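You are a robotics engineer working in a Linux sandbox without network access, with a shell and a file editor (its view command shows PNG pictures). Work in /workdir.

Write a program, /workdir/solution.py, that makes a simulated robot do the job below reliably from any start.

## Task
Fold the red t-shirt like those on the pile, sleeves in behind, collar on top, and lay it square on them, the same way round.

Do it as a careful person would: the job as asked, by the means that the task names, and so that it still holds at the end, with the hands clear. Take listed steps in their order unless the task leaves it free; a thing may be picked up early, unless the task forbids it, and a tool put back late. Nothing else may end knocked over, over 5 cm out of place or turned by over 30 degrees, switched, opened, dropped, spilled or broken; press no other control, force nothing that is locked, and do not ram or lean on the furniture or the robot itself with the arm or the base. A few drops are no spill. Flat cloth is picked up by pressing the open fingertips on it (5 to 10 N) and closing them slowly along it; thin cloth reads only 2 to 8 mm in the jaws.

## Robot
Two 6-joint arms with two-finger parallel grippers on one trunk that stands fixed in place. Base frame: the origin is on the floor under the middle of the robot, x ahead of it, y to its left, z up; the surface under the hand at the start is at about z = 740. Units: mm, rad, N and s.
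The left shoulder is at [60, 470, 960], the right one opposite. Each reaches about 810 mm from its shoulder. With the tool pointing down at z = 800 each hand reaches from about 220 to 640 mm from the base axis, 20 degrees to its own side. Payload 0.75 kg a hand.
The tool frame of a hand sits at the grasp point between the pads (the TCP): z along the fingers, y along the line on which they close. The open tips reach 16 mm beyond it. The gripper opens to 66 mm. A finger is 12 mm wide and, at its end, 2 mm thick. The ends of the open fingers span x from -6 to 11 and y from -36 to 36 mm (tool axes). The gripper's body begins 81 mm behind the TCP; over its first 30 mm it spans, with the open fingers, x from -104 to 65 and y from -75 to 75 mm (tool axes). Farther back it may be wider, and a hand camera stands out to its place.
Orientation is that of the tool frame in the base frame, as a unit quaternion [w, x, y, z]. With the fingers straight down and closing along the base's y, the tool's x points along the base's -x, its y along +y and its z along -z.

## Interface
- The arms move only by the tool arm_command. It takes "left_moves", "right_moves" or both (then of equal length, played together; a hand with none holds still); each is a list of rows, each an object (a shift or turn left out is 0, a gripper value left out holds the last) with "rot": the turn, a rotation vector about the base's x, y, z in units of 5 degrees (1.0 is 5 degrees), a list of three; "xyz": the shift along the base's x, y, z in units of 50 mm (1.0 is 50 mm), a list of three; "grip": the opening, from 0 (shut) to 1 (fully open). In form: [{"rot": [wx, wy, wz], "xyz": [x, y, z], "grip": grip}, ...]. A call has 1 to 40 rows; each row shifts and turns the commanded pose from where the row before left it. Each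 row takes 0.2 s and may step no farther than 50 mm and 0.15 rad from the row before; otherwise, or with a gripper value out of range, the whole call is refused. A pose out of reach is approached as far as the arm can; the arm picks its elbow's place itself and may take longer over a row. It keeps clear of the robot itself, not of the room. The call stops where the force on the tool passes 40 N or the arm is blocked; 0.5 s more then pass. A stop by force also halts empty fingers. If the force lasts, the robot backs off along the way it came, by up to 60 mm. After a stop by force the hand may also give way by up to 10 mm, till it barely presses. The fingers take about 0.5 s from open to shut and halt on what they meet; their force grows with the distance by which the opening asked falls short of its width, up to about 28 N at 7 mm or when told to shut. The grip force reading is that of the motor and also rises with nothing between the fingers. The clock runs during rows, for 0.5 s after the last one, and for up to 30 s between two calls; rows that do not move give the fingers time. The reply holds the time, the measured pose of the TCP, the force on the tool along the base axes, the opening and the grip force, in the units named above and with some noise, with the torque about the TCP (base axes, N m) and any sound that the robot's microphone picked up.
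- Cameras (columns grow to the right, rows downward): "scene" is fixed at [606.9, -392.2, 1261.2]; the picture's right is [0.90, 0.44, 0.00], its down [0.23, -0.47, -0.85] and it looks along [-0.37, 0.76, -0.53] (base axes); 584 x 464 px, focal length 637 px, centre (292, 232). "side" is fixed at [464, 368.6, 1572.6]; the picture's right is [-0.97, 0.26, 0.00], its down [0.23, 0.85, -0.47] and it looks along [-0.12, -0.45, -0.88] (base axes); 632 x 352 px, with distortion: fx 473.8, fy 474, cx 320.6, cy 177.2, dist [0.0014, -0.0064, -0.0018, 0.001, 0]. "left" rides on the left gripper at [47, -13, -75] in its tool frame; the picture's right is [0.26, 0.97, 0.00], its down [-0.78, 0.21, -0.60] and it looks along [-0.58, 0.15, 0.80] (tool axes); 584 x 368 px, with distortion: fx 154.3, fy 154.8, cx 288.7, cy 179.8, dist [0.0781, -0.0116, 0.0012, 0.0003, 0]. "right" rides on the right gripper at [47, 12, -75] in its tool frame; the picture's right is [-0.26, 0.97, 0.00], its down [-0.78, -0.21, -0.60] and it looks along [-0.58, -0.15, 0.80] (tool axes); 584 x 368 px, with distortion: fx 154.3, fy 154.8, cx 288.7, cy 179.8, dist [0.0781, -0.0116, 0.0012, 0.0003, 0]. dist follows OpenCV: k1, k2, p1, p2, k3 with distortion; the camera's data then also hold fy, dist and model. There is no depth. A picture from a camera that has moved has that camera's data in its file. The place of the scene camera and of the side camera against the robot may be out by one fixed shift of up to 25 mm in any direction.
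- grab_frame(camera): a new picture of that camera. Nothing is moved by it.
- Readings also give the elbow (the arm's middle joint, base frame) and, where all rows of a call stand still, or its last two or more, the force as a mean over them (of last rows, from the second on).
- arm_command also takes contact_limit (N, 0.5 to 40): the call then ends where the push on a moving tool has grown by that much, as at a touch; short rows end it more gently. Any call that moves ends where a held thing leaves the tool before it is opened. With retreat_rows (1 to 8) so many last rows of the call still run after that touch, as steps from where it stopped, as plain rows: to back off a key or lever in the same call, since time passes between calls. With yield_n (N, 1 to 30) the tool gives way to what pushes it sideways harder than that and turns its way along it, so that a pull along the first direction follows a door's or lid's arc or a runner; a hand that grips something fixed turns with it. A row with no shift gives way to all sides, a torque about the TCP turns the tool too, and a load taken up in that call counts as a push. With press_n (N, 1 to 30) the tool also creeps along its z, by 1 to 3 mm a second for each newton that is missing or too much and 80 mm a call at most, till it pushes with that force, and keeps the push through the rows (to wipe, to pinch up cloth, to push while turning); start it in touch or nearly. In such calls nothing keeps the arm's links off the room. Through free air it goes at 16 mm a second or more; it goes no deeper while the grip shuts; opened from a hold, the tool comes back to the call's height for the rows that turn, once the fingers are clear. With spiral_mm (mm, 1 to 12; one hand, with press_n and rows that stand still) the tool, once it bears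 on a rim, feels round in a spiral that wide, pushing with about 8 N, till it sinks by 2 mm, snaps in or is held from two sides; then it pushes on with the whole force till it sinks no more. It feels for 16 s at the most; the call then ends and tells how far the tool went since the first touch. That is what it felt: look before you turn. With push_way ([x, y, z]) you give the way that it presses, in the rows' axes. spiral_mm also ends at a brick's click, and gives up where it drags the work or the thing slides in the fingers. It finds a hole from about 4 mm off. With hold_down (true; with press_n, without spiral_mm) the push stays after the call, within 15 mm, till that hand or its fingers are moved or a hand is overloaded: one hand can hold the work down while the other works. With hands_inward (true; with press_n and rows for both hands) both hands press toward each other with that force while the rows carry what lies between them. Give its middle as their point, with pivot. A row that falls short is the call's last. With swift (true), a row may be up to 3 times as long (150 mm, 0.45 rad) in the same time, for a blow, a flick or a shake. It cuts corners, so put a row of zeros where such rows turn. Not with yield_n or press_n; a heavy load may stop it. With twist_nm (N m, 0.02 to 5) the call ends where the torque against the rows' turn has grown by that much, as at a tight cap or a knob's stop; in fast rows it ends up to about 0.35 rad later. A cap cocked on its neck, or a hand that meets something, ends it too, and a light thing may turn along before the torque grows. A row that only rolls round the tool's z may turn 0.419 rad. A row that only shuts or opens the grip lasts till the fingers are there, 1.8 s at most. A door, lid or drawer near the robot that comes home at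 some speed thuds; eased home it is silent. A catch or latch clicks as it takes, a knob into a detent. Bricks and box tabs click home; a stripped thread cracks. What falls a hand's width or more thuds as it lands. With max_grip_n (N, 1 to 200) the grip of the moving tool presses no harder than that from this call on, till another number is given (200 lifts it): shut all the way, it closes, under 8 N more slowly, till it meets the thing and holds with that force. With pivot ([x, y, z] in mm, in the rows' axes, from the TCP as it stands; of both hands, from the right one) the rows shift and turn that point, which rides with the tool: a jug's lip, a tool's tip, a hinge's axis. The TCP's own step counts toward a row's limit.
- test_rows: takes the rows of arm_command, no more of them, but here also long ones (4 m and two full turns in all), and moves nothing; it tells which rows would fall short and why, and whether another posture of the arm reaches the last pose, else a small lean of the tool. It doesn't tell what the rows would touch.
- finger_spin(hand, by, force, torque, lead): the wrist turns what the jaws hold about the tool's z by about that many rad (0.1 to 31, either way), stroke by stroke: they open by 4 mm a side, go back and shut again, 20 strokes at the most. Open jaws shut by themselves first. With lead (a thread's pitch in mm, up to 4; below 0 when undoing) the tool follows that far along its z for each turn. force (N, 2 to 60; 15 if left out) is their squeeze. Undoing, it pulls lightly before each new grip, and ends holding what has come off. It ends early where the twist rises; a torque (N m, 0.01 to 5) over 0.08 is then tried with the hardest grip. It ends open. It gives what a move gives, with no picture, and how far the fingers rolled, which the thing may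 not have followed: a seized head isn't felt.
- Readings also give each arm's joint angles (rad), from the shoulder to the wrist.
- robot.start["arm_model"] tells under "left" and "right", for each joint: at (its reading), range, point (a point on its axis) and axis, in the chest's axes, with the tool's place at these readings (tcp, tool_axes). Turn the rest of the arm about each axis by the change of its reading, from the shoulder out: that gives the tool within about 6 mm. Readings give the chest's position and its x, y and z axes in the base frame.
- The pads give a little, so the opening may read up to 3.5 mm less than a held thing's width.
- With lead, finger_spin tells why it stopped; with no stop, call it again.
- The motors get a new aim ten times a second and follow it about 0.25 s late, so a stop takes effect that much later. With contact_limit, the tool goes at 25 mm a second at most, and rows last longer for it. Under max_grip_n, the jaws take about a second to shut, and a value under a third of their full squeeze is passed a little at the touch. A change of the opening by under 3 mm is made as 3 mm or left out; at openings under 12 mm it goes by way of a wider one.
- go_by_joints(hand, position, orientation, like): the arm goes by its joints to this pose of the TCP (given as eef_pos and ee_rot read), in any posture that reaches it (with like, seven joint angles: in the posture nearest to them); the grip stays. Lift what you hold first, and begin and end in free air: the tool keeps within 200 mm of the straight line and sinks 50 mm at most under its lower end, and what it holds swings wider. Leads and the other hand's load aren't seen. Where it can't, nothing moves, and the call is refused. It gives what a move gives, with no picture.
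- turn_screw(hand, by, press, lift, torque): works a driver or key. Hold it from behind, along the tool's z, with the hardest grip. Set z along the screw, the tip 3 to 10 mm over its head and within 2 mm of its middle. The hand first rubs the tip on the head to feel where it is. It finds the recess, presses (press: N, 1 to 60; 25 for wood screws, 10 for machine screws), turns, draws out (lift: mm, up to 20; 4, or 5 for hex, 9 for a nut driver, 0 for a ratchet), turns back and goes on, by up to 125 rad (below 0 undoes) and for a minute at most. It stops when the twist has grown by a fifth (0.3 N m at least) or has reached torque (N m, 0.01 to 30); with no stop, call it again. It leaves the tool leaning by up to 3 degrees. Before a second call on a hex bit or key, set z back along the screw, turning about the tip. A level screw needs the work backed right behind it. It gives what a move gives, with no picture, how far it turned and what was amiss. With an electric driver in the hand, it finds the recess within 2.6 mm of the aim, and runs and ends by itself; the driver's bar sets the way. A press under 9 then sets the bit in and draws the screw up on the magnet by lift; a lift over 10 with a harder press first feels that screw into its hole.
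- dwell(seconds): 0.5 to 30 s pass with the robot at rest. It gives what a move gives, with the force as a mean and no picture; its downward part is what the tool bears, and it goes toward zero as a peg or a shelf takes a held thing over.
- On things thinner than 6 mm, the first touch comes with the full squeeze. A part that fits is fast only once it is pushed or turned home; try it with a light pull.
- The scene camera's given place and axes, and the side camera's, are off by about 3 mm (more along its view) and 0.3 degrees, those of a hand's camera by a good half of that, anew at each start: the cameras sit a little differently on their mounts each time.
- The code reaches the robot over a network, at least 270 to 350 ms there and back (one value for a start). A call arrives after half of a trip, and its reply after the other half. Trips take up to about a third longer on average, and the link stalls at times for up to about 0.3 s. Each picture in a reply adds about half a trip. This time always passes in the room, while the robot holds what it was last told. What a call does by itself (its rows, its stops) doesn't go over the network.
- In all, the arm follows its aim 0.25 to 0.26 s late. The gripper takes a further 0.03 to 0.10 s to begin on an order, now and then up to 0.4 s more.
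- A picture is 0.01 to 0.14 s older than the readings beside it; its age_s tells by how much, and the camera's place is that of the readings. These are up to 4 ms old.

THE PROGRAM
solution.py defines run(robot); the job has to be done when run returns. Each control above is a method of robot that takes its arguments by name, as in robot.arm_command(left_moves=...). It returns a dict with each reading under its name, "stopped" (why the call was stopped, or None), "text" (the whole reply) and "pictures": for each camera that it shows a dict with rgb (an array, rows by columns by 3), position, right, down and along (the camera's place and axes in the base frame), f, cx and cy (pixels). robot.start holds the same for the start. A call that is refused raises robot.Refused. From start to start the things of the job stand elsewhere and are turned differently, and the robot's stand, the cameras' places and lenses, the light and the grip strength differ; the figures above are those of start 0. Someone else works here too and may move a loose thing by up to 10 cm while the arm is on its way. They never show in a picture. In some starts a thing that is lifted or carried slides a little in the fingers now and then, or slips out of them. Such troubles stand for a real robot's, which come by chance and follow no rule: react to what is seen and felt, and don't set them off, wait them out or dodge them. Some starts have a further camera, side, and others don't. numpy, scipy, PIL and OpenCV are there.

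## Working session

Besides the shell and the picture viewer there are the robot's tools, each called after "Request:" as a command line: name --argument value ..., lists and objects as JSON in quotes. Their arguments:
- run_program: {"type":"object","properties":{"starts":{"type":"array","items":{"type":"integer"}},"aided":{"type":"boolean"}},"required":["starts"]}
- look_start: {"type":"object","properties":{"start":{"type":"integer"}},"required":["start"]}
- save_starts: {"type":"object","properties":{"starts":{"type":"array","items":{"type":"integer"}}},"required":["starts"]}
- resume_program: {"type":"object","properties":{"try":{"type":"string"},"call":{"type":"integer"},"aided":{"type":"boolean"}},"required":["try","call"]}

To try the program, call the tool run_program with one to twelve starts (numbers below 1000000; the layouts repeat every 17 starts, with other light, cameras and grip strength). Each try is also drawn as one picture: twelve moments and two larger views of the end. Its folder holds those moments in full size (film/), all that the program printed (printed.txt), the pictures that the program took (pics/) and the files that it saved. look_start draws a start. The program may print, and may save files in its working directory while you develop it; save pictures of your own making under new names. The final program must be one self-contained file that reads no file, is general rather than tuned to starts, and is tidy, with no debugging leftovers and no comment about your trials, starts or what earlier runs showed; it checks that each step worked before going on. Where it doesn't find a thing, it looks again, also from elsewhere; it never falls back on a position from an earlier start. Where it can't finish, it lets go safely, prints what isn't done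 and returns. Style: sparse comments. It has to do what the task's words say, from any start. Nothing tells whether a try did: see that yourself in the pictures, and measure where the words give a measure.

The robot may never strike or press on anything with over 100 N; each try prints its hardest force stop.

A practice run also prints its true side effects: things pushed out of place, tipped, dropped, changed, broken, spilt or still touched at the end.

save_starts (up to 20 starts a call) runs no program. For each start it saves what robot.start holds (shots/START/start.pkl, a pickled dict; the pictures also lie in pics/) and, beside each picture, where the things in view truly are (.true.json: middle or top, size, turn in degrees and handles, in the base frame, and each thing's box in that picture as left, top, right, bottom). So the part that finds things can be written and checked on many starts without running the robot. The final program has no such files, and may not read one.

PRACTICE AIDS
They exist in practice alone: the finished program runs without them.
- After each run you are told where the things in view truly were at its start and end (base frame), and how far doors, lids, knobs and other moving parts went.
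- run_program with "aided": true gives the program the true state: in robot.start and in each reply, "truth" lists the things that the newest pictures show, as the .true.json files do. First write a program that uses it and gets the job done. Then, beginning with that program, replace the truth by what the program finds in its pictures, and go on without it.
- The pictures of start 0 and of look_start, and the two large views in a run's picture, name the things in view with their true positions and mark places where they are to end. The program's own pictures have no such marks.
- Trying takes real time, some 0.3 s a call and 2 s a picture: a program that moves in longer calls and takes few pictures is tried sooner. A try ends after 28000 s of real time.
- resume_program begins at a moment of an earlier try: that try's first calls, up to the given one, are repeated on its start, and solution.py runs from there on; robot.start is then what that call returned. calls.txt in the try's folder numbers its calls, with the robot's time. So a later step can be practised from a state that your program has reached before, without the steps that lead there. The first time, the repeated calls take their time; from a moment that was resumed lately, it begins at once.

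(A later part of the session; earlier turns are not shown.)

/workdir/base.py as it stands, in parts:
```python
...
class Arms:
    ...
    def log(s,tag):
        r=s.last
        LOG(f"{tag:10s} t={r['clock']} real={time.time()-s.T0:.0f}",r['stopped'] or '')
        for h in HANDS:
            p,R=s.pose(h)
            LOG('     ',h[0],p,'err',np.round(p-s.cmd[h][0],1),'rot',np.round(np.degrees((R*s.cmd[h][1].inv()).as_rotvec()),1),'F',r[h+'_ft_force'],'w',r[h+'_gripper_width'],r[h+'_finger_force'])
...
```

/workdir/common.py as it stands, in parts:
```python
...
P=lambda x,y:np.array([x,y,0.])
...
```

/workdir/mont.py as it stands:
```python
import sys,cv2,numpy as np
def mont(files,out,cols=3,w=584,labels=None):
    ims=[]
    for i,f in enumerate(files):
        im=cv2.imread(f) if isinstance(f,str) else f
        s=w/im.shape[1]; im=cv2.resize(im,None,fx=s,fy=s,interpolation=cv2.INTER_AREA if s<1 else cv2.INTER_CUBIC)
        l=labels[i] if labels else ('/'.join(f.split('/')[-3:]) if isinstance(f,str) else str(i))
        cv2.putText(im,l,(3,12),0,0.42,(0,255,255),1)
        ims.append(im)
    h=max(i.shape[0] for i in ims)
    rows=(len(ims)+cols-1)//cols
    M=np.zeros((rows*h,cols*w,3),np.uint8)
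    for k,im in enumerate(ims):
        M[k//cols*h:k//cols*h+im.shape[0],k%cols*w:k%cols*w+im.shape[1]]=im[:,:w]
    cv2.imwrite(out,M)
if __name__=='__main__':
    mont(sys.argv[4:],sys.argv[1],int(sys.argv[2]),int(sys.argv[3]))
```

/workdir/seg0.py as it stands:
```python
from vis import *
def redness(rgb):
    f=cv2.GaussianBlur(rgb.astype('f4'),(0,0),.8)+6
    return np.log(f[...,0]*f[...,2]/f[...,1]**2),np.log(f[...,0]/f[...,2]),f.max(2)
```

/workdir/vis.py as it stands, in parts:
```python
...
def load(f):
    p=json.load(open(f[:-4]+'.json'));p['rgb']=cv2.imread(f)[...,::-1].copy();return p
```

View /workdir/v/a.png

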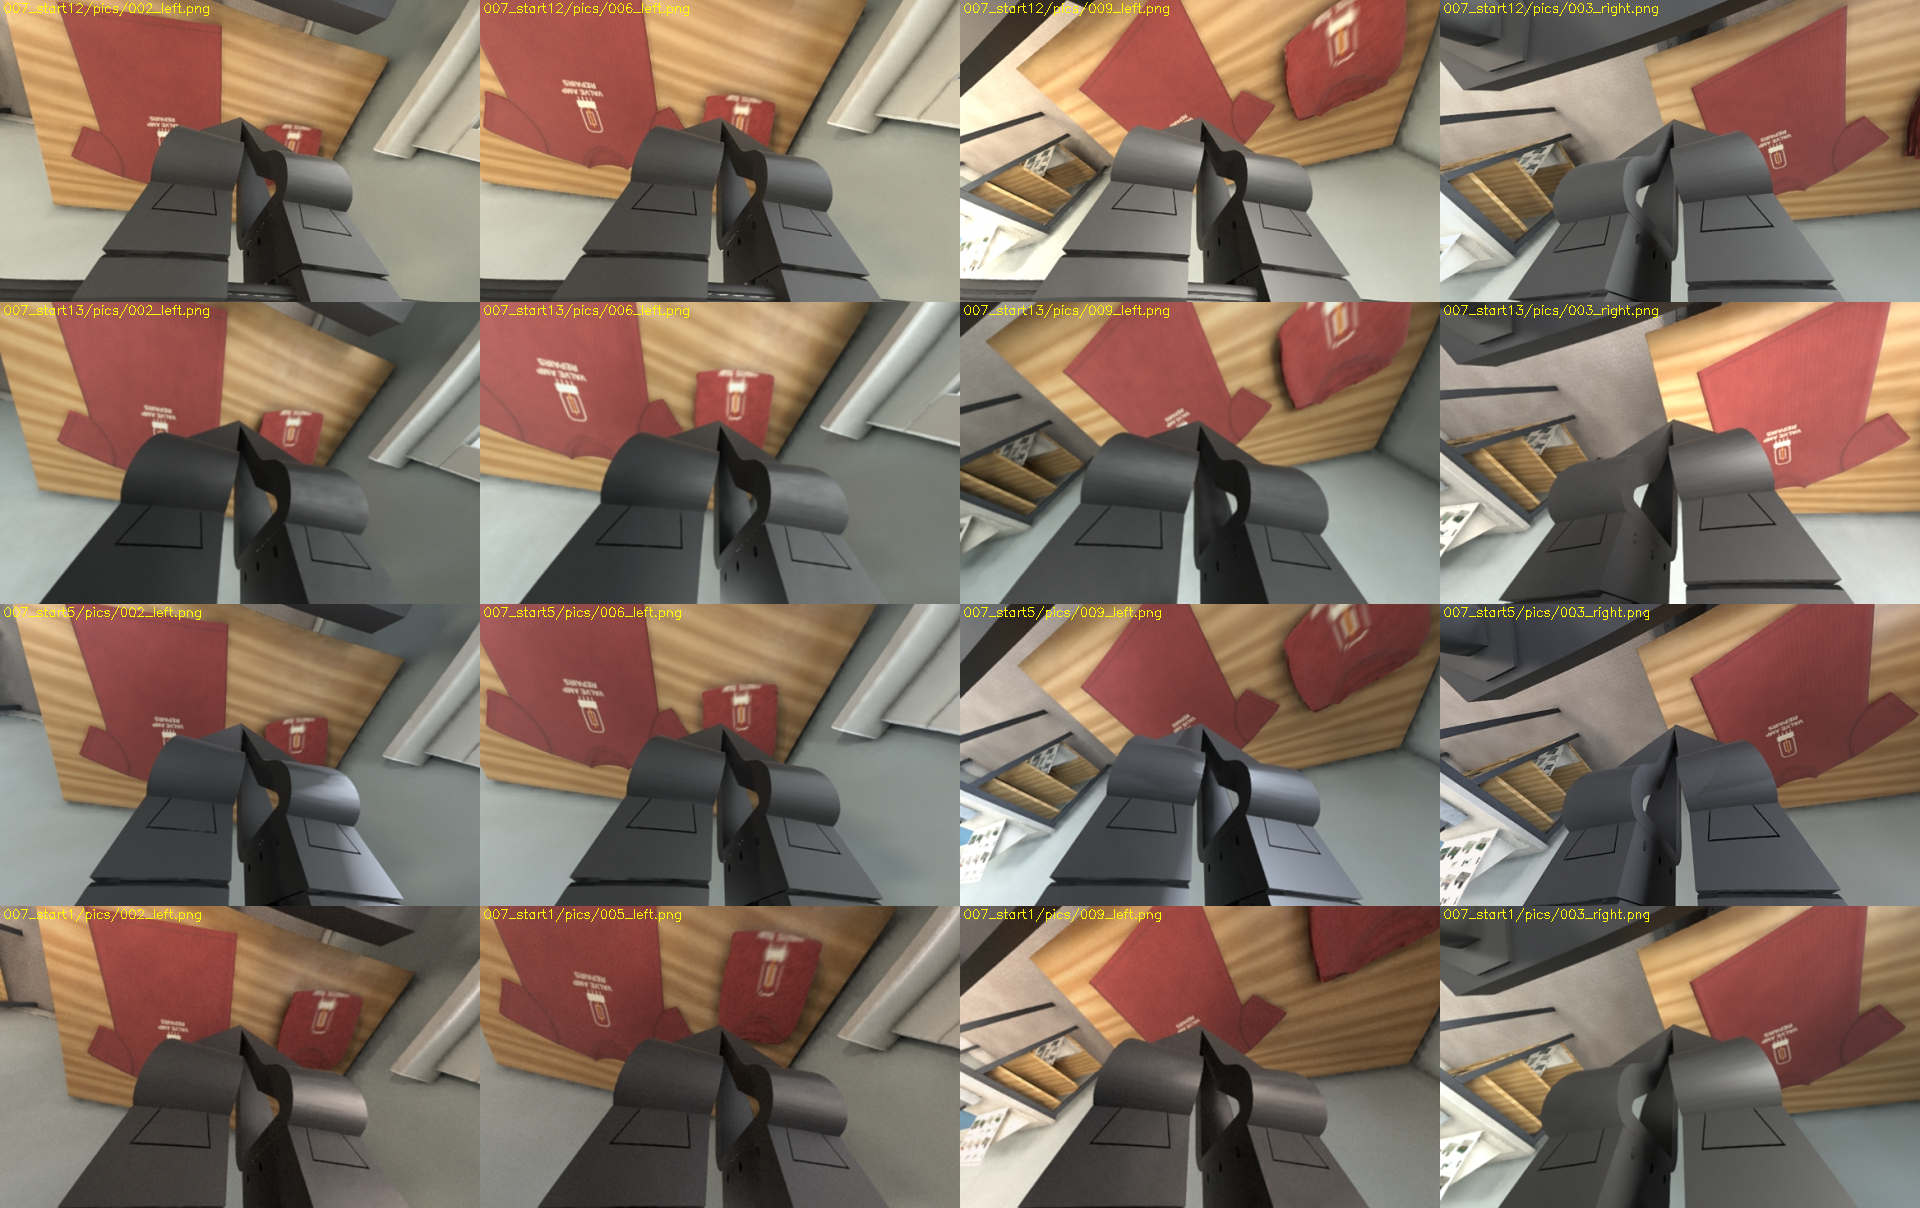

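View /workdir/v/b.png

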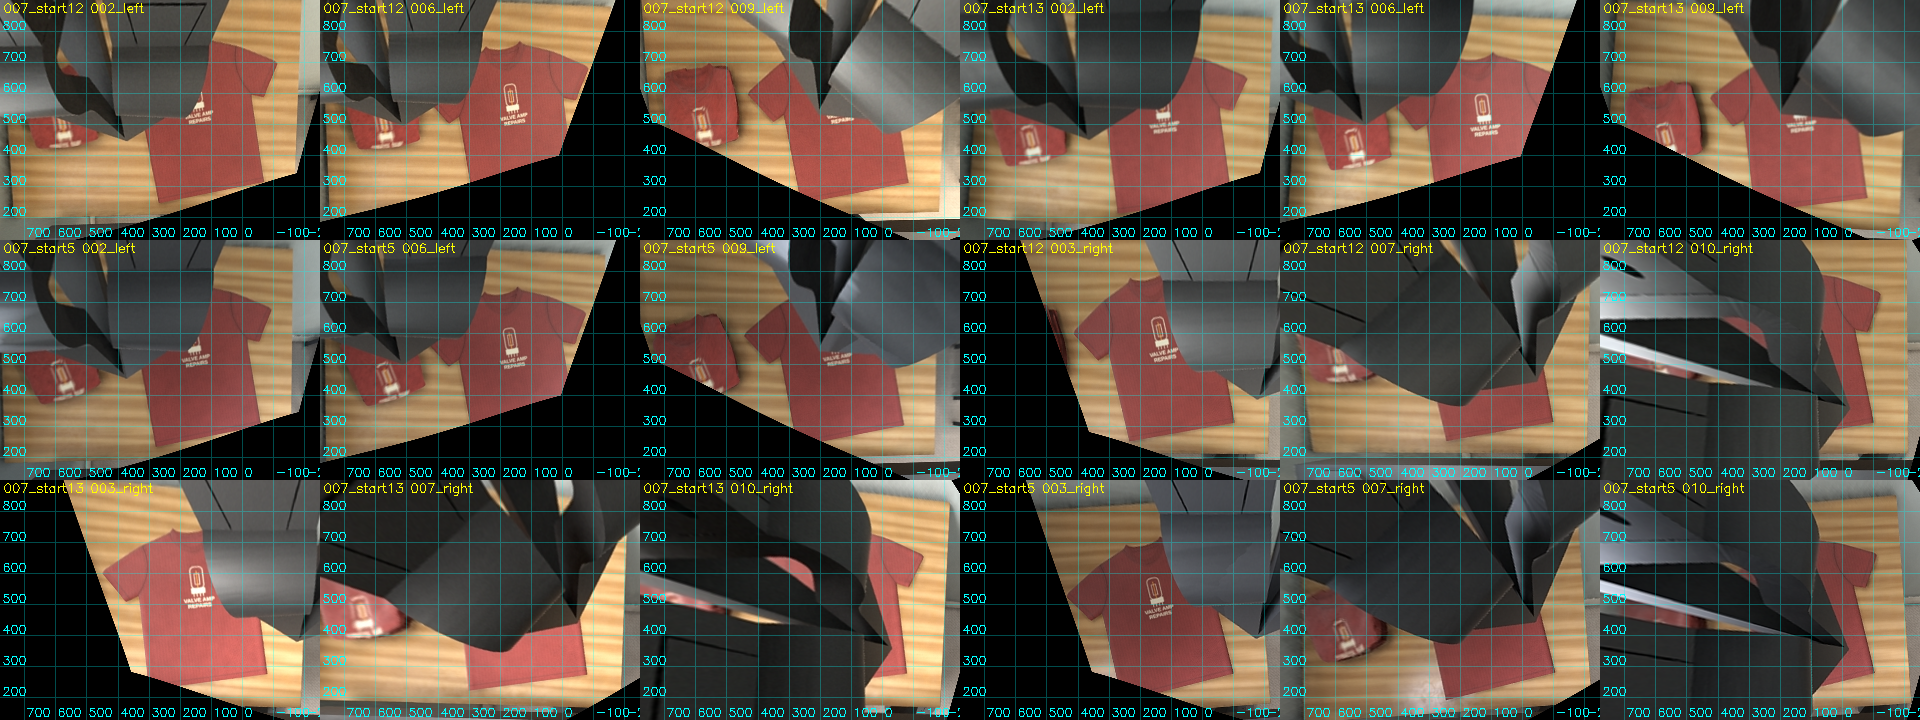

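```bash
cd /workdir && cat > cal0.py <<'E'
from seg0 import *
from scipy.optimize import least_squares
from scipy.spatial.transform import Rotation as Rot
import glob,sys
def rays(p,uv):
    K=np.array([[p['f'],0,p['cx']],[0,p.get('fy',p['f']),p['cy']],[0,0,1.]])
    n=cv2.undistortPointsIter(uv.reshape(-1,1,2).astype('f8'),K,np.array(p.get('dist',[0]*5),float),None,None,(3,40,1e-9)).reshape(-1,2)
    M=np.array([p['right'],p['down'],p['along']],float);U,_,V=np.linalg.svd(M);M=U@V
    d=np.c_[n,np.ones(len(n))]@M
    return d/np.linalg.norm(d,axis=1)[:,None]
def classes(p):
    r,w,b=redness(p['rgb'])
    ok=(w>.25)&(b>40)
    vals=r[ok];th=cv2.threshold(np.clip((vals+1)*80,0,255).astype('u1'),0,255,cv2.THRESH_OTSU)[0]/80-1
    cloth=(r>th)&(w>.3);wood=(r<=th)&(w>.42)
    k=np.ones((3,3),'u1')
    return cv2.morphologyEx(cloth.astype('u1'),cv2.MORPH_OPEN,k),cv2.morphologyEx(wood.astype('u1'),cv2.MORPH_OPEN,k)
def border(mask,other,minarea=300,step=3,want=True):
    out=[];ot=cv2.dilate(other,np.ones((7,7),'u1'))
    for c in cv2.findContours(mask,cv2.RETR_EXTERNAL,cv2.CHAIN_APPROX_NONE)[0]:
        if cv2.contourArea(c)<minarea: continue
        c=c[:,0];cf=c.astype(float);t=np.roll(cf,-3,0)-np.roll(cf,3,0);n=np.c_[-t[:,1],t[:,0]];n/=np.linalg.norm(n,axis=1)[:,None]+1e-9
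        ok=((ot[c[:,1],c[:,0]]>0)==want)&(c>2).all(1)&(c[:,0]<mask.shape[1]-3)&(c[:,1]<mask.shape[0]-3)
        out.append((cf+.5*n)[ok][::step])
    return np.vstack(out) if out else np.zeros((0,2))
def plane(o,d,z): return (o+d*((z-o[2])/np.minimum(d[:,2],-1e-3))[:,None])[:,:2]
def pdist(P,poly):
    a=poly;b=np.roll(poly,-1,0);e=b-a;q=P[:,None]-a
    t=np.clip((q*e).sum(2)/(e*e).sum(1),0,1);D=np.linalg.norm(q-t[...,None]*e,axis=2);i=D.argmin(1);k=np.arange(len(P))
    return D[k,i]*np.sign(q[k,i,0]*e[i,1]-q[k,i,1]*e[i,0])
HALF=np.array([(0,182),(291,182),(281,217),(387,274),(460,151),(484,72),(501,56),(487,28),(484,0)],float)
TPL=np.vstack([HALF*[1,-1],HALF[::-1][1:]])
def place(T,O,a): c,s=np.cos(np.radians(a)),np.sin(np.radians(a));return T@np.array([[c,s],[-s,c]])+O
SH=place(TPL,(258,86.5),10.1)
TB=np.array([[178,-198],[865,-198],[865,735],[178,735.]])
def fit(p,rot=.06,tr=8):
    cl,wd=classes(p);o=np.array(p['position'])
    d=rays(p,border(cl,wd)+.0);d2=rays(p,border(cl|wd,cl,want=False))
    k=(np.abs(pdist(plane(o,d,742),SH))<60)&(plane(o,d,742)[:,1]<440);d=d[k]
    k=np.abs(pdist(plane(o,d2,740),TB))<70;d2=d2[k]
    def res(x):
        R=Rot.from_rotvec(x[:3]);oo=o+x[3:];a=R.apply(d);b=R.apply(d2)
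        return np.r_[pdist(plane(oo,a,742),SH)*a[:,2]**2,pdist(plane(oo,b,740),TB)*b[:,2]**2*.5,x[:3]/rot*2,x[3:]/tr*2]
    x=np.zeros(6)
    for fs in(15,5,1.5): x=least_squares(res,x,loss='cauchy',f_scale=fs,x_scale=[.01]*3+[3]*3).x
    r=res(x)[:len(d)]
    return x,np.median(np.abs(r)),len(d),plane(o+x[3:],Rot.from_rotvec(x[:3]).apply(d),742),plane(o+x[3:],Rot.from_rotvec(x[:3]).apply(d2),740)
if __name__=='__main__':
    A=[];B=[]
    for s in range(17):
        out=f'{s:2d}'
        for cam in('scene','side'):
            p=load(glob.glob(f'shots/{s}/pics/*_{cam}.png')[0]);x,m,n,a,b=fit(p,.005,15);A.append(a);B.append(b)
            out+=f'  {cam} rot {np.round(np.degrees(x[:3]),1)} t {np.round(x[3:],0)} med {m:.1f} n {n}'
        print(out)
    im=np.full((1600,1100,3),255,'u1')
    Q=place(np.vstack(A)-(258,86.5),(0,0),-10.1)
    im=np.full((1100,1200,3),255,'u1')
    for q in Q: cv2.circle(im,(int(600-2*q[1]),int(1050-2*q[0])),1,(0,0,200))
    cv2.polylines(im,[np.c_[600-2*TPL[:,1],1050-2*TPL[:,0]].astype('i4')],True,(0,150,0));cv2.imwrite('v/a.png',im)
    B=np.vstack(B)
    for i,(ax,v) in enumerate([(0,178),(0,865),(1,-198),(1,735)]): k=np.abs(B[:,ax]-v)<15;print(v,k.sum(),np.percentile(B[k,ax],[25,50,75]) if k.any() else '')
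E
python3 cal0.py
```

```text
 0  scene rot [-1.5  0.1 -0.1] t [ 10. -66.  69.] med 0.3 n 40  side rot [ 0.2  4.1 -1.7] t [75. -6. 11.] med 1.5 n 194
 1  scene rot [0.4 1.4 1.4] t [39.  8. -2.] med 0.4 n 125  side rot [0.1 1.9 0.2] t [17. -7. 22.] med 1.0 n 244
 2  scene rot [ 0.9 -0.1 -0. ] t [  9. -22.  12.] med 0.4 n 243  side rot [ 0.7  4.3 -0.2] t [ 70. -15.   2.] med 1.0 n 208
 3  scene rot [ 1.4 -0.6  0.5] t [ -3. -18.   6.] med 0.8 n 244  side rot [ 1.1  3.9 -0. ] t [ 87. -11.  -1.] med 1.0 n 175
 4  scene rot [ 1.9  3.2 -1.7] t [ 60. -30.   6.] med 0.5 n 199  side rot [-0.4  2.6 -0.1] t [39. -2. 20.] med 1.6 n 210
 5  scene rot [-1.2  3.9  1.4] t [61. 10.  6.] med 0.6 n 128  side rot [0.5 0.1 0. ] t [  3. -16.  18.] med 0.7 n 251
 6  scene rot [20.8 46.4  0. ] t [-297.  654. -618.] med 0.1 n 156  side rot [ 0.1 -0.   0.7] t [-0.  3. 15.] med 0.7 n 280
 7  scene rot [ 2.4  2.9 -1.7] t [ 62. -28.  40.] med 0.3 n 180  side rot [-0.9  0.1  0.5] t [-2.  6. 18.] med 1.0 n 289
 8  scene rot [-1.7  3.2  1.4] t [58. 20. 11.] med 0.6 n 177  side rot [0.  4.9 0. ] t [103.  -5.  -5.] med 1.0 n 158
 9  scene rot [ 1.1  4.4 -0. ] t [ 60. -12. -23.] med 1.1 n 194  side rot [-0.1  2.6 -0.2] t [43.  1. 24.] med 1.4 n 199
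10  scene rot [ 1.2  4.1 -0.3] t [ 66. -15. -23.] med 0.8 n 255  side rot [-0.1  3.1 -0.1] t [49.  1. 26.] med 0.9 n 261
11  scene rot [ 1.8  1.9 -0.7] t [ 49. -26.  15.] med 0.5 n 182  side rot [-1.1  0.7  0.5] t [14. 13. 16.] med 1.1 n 307
12  scene rot [-1.2  2.2  0.8] t [39. 13. 33.] med 0.8 n 206  side rot [-0.3  0.   0.2] t [ 2. 10. 14.] med 0.6 n 287Traceback (most recent call last):
  File "/workdir/cal0.py", line 53, in <module>
    p=load(glob.glob(f'shots/{s}/pics/*_{cam}.png')[0]);x,m,n,a,b=fit(p,.005,15);A.append(a);B.append(b)
                                                                  ~~~^^^^^^^^^^^
  File "/workdir/cal0.py", line 38, in fit
    d=rays(p,border(cl,wd)+.0);d2=rays(p,border(cl|wd,cl,want=False))
  File "/workdir/cal0.py", line 7, in rays
    n=cv2.undistortPointsIter(uv.reshape(-1,1,2).astype('f8'),K,np.array(p.get('dist',[0]*5),float),None,None,(3,40,1e-9)).reshape(-1,2)
      ~~~~~~~~~~~~~~~~~~~~~~~^^^^^^^^^^^^^^^^^^^^^^^^^^^^^^^^^^^^^^^^^^^^^^^^^^^^^^^^^^^^^^^^^^^^^^^^^^^^^^^^^^^^^^^^^^^^^
cv2.error: OpenCV(4.12.0) /io/opencv/modules/calib3d/src/undistort.dispatch.cpp:347: error: (-215:Assertion failed) CV_IS_MAT(_src) && CV_IS_MAT(_dst) && (_src->rows == 1 || _src->cols == 1) && (_dst->rows == 1 || _dst->cols == 1) && _src->cols + _src->rows - 1 == _dst->rows + _dst->cols - 1 && (CV_MAT_TYPE(_src->type) == CV_32FC2 || CV_MAT_TYPE(_src->type) == CV_64FC2) && (CV_MAT_TYPE(_dst->type) == CV_32FC2 || CV_MAT_TYPE(_dst->type) == CV_64FC2) in function 'cvUndistortPointsInternal'
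```

View /workdir/v/a.png

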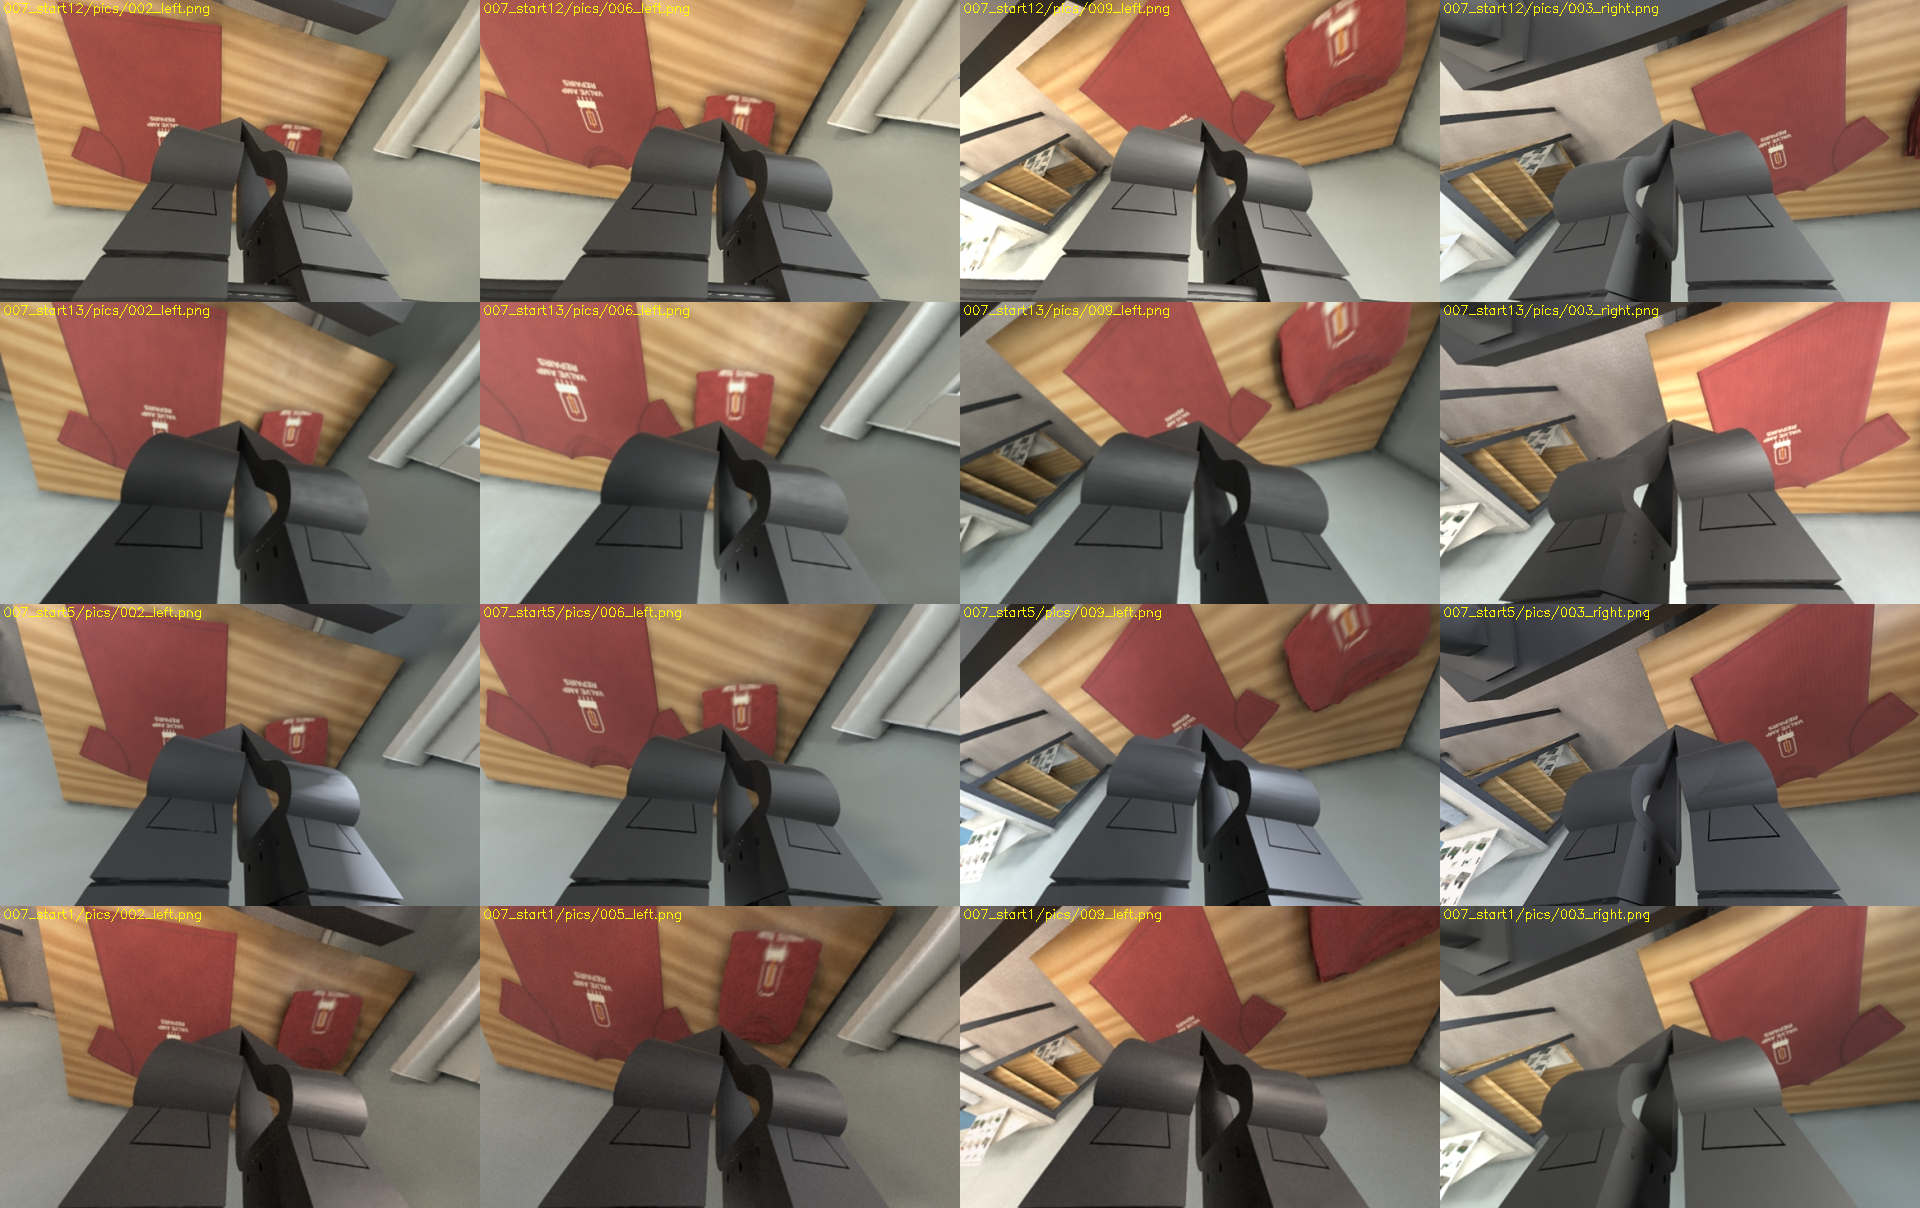

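```bash
cd /workdir && rm v/a.png; cat > st0.py <<'E'
from cal0 import *
inner=lambda poly,P,m:(pdist(P,poly)<-m)
rows=[]
for s in range(17):
    out=f'{s:2d}'
    for cam in('scene','side','left','right'):
        p=load(glob.glob(f'shots/{s}/pics/*_{cam}.png')[0]);f=cv2.GaussianBlur(p['rgb'].astype('f4'),(0,0),.8)+4
        H,W=f.shape[:2];uv=np.mgrid[2:W:5,2:H:5].reshape(2,-1).T
        P=plane(np.array(p['position']),rays(p,uv.astype(float)),742);c=f[uv[:,1],uv[:,0]]
        a=np.log(c[:,0]/c[:,1]);b=np.log(c[:,1]/c[:,2]);sat=np.log(c.max(1)/c.min(1))
        ds=pdist(P,SH);sh=(ds<-35)&(sat>.35);wd=(ds>35)&(pdist(P,TB)<-35)&(P[:,1]<400)&(sat>.35)
        g=lambda m:'%5.2f %5.2f'%(np.median(a[m]),np.median(b[m])) if m.sum()>10 else '    -     -'
        out+=f' |{cam[:2]} {g(sh)} w {g(wd)}'
    print(out)
E
python3 st0.py; python3 mont.py v/a.png 6 320 $(for s in $(seq 0 16); do ls shots/$s/pics/*scene.png; done)
```

```text
 0 |sc  0.58  0.00 w  0.16  0.25 |si  0.63  0.02 w  0.16  0.34 |le  0.63 -0.00 w  0.19  0.30 |ri  0.68  0.06 w  0.23  0.35
 1 |sc  0.62  0.06 w  0.21  0.35 |si  0.72  0.08 w  0.25  0.39 |le  0.74  0.10 w  0.27  0.37 |ri  0.66  0.05 w  0.21  0.36
 2 |sc  0.65  0.06 w  0.26  0.39 |si  0.69  0.03 w  0.22  0.32 |le  0.68  0.02 w  0.23  0.32 |ri  0.68  0.03 w  0.22  0.33
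 3 |sc  0.67  0.10 w  0.25  0.43 |si  0.72  0.10 w  0.25  0.41 |le  0.70  0.11 w  0.25  0.42 |ri  0.70  0.12 w  0.23  0.41
 4 |sc  0.66  0.06 w  0.22  0.37 |si  0.75  0.09 w  0.28  0.40 |le  0.74  0.10 w  0.27  0.37 |ri  0.70  0.05 w  0.25  0.36
 5 |sc  0.63  0.02 w  0.19  0.28 |si  0.68  0.03 w  0.22  0.35 |le  0.67  0.04 w  0.21  0.34 |ri  0.69  0.04 w  0.23  0.34
 6 |sc  0.70  0.11 w  0.25  0.34 |si  0.77  0.12 w  0.30  0.45 |le  0.70  0.08 w  0.25  0.40 |ri  0.73  0.13 w  0.27  0.43
 7 |sc  0.68  0.09 w  0.27  0.40 |si  0.72  0.10 w  0.25  0.42 |le  0.73  0.08 w  0.27  0.39 |ri  0.72  0.09 w  0.27  0.41
 8 |sc  0.70  0.11 w  0.25  0.35 |si  0.77  0.14 w  0.30  0.45 |le  0.71  0.12 w  0.25  0.44 |ri  0.71  0.10 w  0.26  0.42
 9 |sc  0.72  0.09 w  0.24  0.33 |si  0.74  0.12 w  0.27  0.45 |le  0.71  0.08 w  0.24  0.38 |ri  0.74  0.13 w  0.31  0.46
10 |sc  0.71  0.08 w  0.22  0.34 |si  0.76  0.10 w  0.29  0.41 |le  0.72  0.09 w  0.27  0.37 |ri  0.71  0.07 w  0.26  0.37
11 |sc  0.74  0.12 w  0.27  0.40 |si  0.70  0.08 w  0.24  0.40 |le  0.72  0.12 w  0.26  0.41 |ri  0.73  0.11 w  0.28  0.43
12 |sc  0.69  0.09 w  0.24  0.29 |si  0.71  0.09 w  0.24  0.40 |le  0.69  0.12 w  0.25  0.40 |ri  0.68  0.06 w  0.21  0.34
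13 |sc  0.71  0.10 w  0.24  0.37 |si  0.48 -0.06 w  0.05 -0.06 |le  0.66  0.06 w  0.19  0.35 |ri  0.66  0.06 w  0.23  0.37
14 |sc  0.69  0.05 w  0.22  0.27 |si  0.70  0.03 w  0.22  0.34 |le  0.69  0.07 w  0.24  0.37 |ri  0.65  0.05 w  0.21  0.37
15 |sc  0.61  0.05 w  0.22  0.30 |si  0.71  0.08 w  0.24  0.40 |le  0.69  0.06 w  0.23  0.36 |ri  0.72  0.07 w  0.27  0.40
16 |sc  0.69  0.05 w  0.23  0.33 |si  0.73  0.05 w  0.27  0.37 |le  0.69  0.06 w  0.25  0.36 |ri  0.69  0.06 w  0.25  0.37
```

View /workdir/v/a.png

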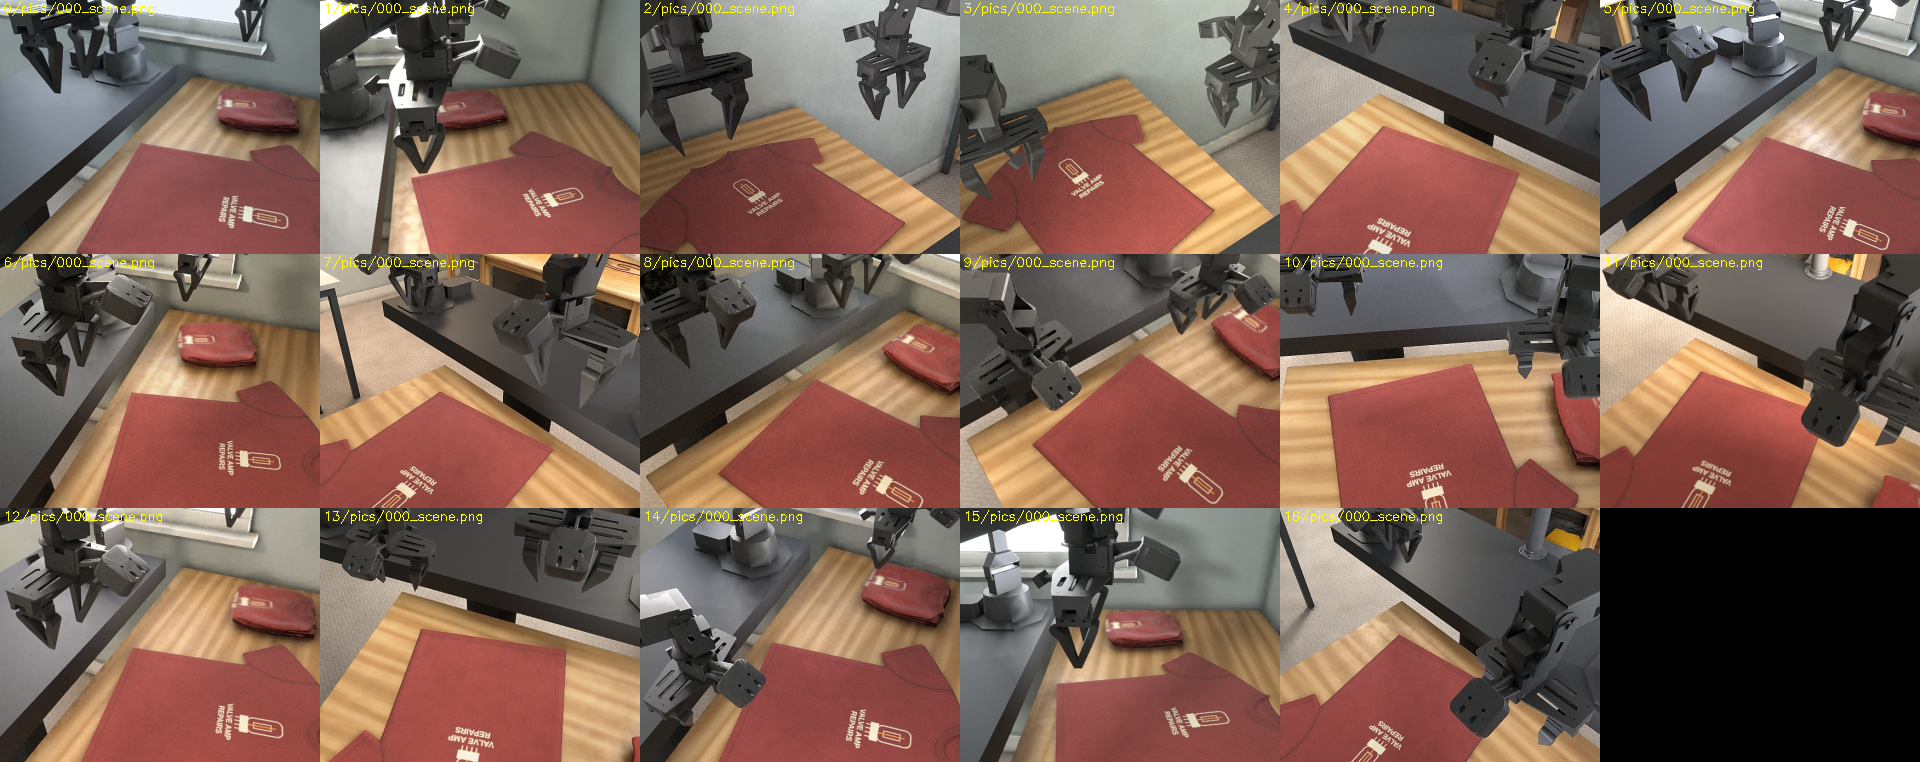

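```bash
cd /workdir; ls; wc -l *.py; cat base.py; cat common.py
```

```text
base.py
cal0.py
common.py
crop.py
dry.py
e1.py
e2.py
e3.py
e4.py
e5.py
kin.py
log.txt
mk.sh
mont.py
pics
pk
res.py
runs
seg0.py
shots
solution.py
st0.py
start0
tops.py
v
vis.py
   69 base.py
   62 cal0.py
   25 common.py
   10 crop.py
   10 dry.py
   51 e1.py
   59 e2.py
  110 e3.py
  104 e4.py
   25 e5.py
   53 kin.py
   17 mont.py
    9 res.py
    4 seg0.py
  128 solution.py
   14 st0.py
    7 tops.py
   26 vis.py
  783 total
import numpy as np, time
from scipy.spatial.transform import Rotation as Rot, Slerp
def LOG(*a):
    with open('log.txt','a') as f: print(*a,file=f)
HANDS=('left','right')
UP=np.array([0,0,1.])
TABLE=740.
def dirv(deg): return np.array([np.cos(np.radians(deg)),np.sin(np.radians(deg)),0.])
def tool(yaw,lean=0.,toward=0.):
    "fingers down, closing along yaw+90; then the fingers point `lean` degrees toward heading `toward`"
    R=Rot.from_euler('z',yaw,degrees=True)*Rot.from_quat([0,1,0,0])
    return Rot.from_rotvec(np.radians(lean)*np.cross(dirv(toward),UP))*R
def at(p,z): return np.array([p[0],p[1],z],float)
def ease(t): return t*t*(3-2*t)
class Arms:
    def __init__(s,robot):
        s.robot=robot; s.last=robot.start; s.T0=time.time()
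        s.cmd={h:s.pose(h) for h in HANDS}
        s.grip={h:1. for h in HANDS}
    def pose(s,h):
        q=s.last[h+'_ee_rot']
        return np.array(s.last[h+'_eef_pos'],float),Rot.from_quat([q[1],q[2],q[3],q[0]])
    def log(s,tag):
        r=s.last
        LOG(f"{tag:10s} t={r['clock']} real={time.time()-s.T0:.0f}",r['stopped'] or '')
        for h in HANDS:
            p,R=s.pose(h)
            LOG('     ',h[0],p,'err',np.round(p-s.cmd[h][0],1),'rot',np.round(np.degrees((R*s.cmd[h][1].inv()).as_rotvec()),1),'F',r[h+'_ft_force'],'w',r[h+'_gripper_width'],r[h+'_finger_force'])
    def send(s,paths,tag='',**kw):
        "paths: hand -> list of (pos,rot,grip)"
        n=max(len(p) for p in paths.values())
        for i in range(0,n,40):
            args={}
            for h,path in paths.items():
                path=path+[path[-1]]*(n-len(path)); rows=[]
                p0,R0=s.cmd[h]
                for p,R,g in path[i:i+40]:
                    row={'xyz':[float(x) for x in (p-p0)/50],'rot':[float(x) for x in np.degrees((R*R0.inv()).as_rotvec())/5]}
                    if g is not None: row['grip']=float(g); s.grip[h]=g
                    rows.append(row); p0,R0=p,R
                args[h+'_moves']=rows; s.cmd[h]=(p0,R0)
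            s.last=s.robot.arm_command(**args,**kw)
            s.log(tag)
            if s.last['stopped']:
                for h in paths: s.cmd[h]=s.pose(h)
                return False
        return True
    def plan(s,ways,speed=200.,grip=None,smooth=True):
        "ways: hand -> equally many (pos,rot) waypoints"
        full={h:[s.cmd[h]]+list(w) for h,w in ways.items()}
        m=len(next(iter(full.values())))
        dur=np.zeros(m-1)
        for w in full.values():
            for i in range(m-1):
                dur[i]=max(dur[i],np.linalg.norm(w[i+1][0]-w[i][0])/speed,(w[i+1][1]*w[i][1].inv()).magnitude()/.72,1e-4)
        T=np.r_[0,np.cumsum(dur)]
        ramp=.4 if smooth else 0.
        n=max(1,int(np.ceil((T[-1]+ramp)/.2)))
        tt=(np.arange(n)+.5)*.2
        v=np.minimum(1,np.minimum(tt,n*.2-tt)/ramp) if smooth else np.ones(n)
        ts=np.minimum(np.cumsum(v)/v.sum()*T[-1],T[-1])
        out={}
        for h,w in full.items():
            P=np.array([x[0] for x in w]); S=Slerp(T,Rot.concatenate([x[1] for x in w]))
            g=grip.get(h) if isinstance(grip,dict) else grip
            out[h]=[(np.array([np.interp(t,T,P[:,k]) for k in range(3)]),S(t),g) for t in ts]
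        return out
    def move(s,ways,speed=200.,grip=None,tag='move',smooth=True,**kw):
        return s.send(s.plan(ways,speed,grip,smooth),tag,**kw)
def truth(r):
    for t in r.get('truth') or []:
        if t['name']=='red t-shirt': return t
def snap(robot,cams=('side','scene')):
    for c in cams: r=robot.grab_frame(camera=c)
    t=truth(r)
    if t: LOG('   truth',{k:v for k,v in t.items() if k!='name'})
    return t
P=lambda x,y:np.array([x,y,0.])
def still(A,h,n,g=None,dz=0):
    p,R=A.cmd[h]; return [(p+UP*dz*(i+1)/n,R,None if g is None else g[i]) for i in range(n)]
def closing(op,n=5): return np.r_[np.linspace(op,0,n+1)[1:],0,0]
def heading(d): return np.degrees(np.arctan2(d[1],d[0]))
def resync(A,hs=HANDS):
    for h in hs: A.cmd[h]=(at(A.cmd[h][0],A.pose(h)[0][2]+4),A.cmd[h][1])

STARTX={452:0,339:1,375:2,387:3,386:5,404:7,349:8,382:9,446:11,422:12,354:13,447:14,352:15,431:16}
def startno(robot):
    x,y,z=robot.start['left_eef_pos']
    if int(x)==364: return 4 if y<300 else 6
    if int(x)==452 and y<350: return 10
    return STARTX.get(int(x),-1)
def fix(A,hs,goal,tag='fix',**kw):
    "move so that the measured TCP gets to goal, assuming the present lag stays"
    A.move({h:[(goal[h][0]+A.cmd[h][0]-A.pose(h)[0],goal[h][1])] for h in hs},tag=tag,**kw)
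```

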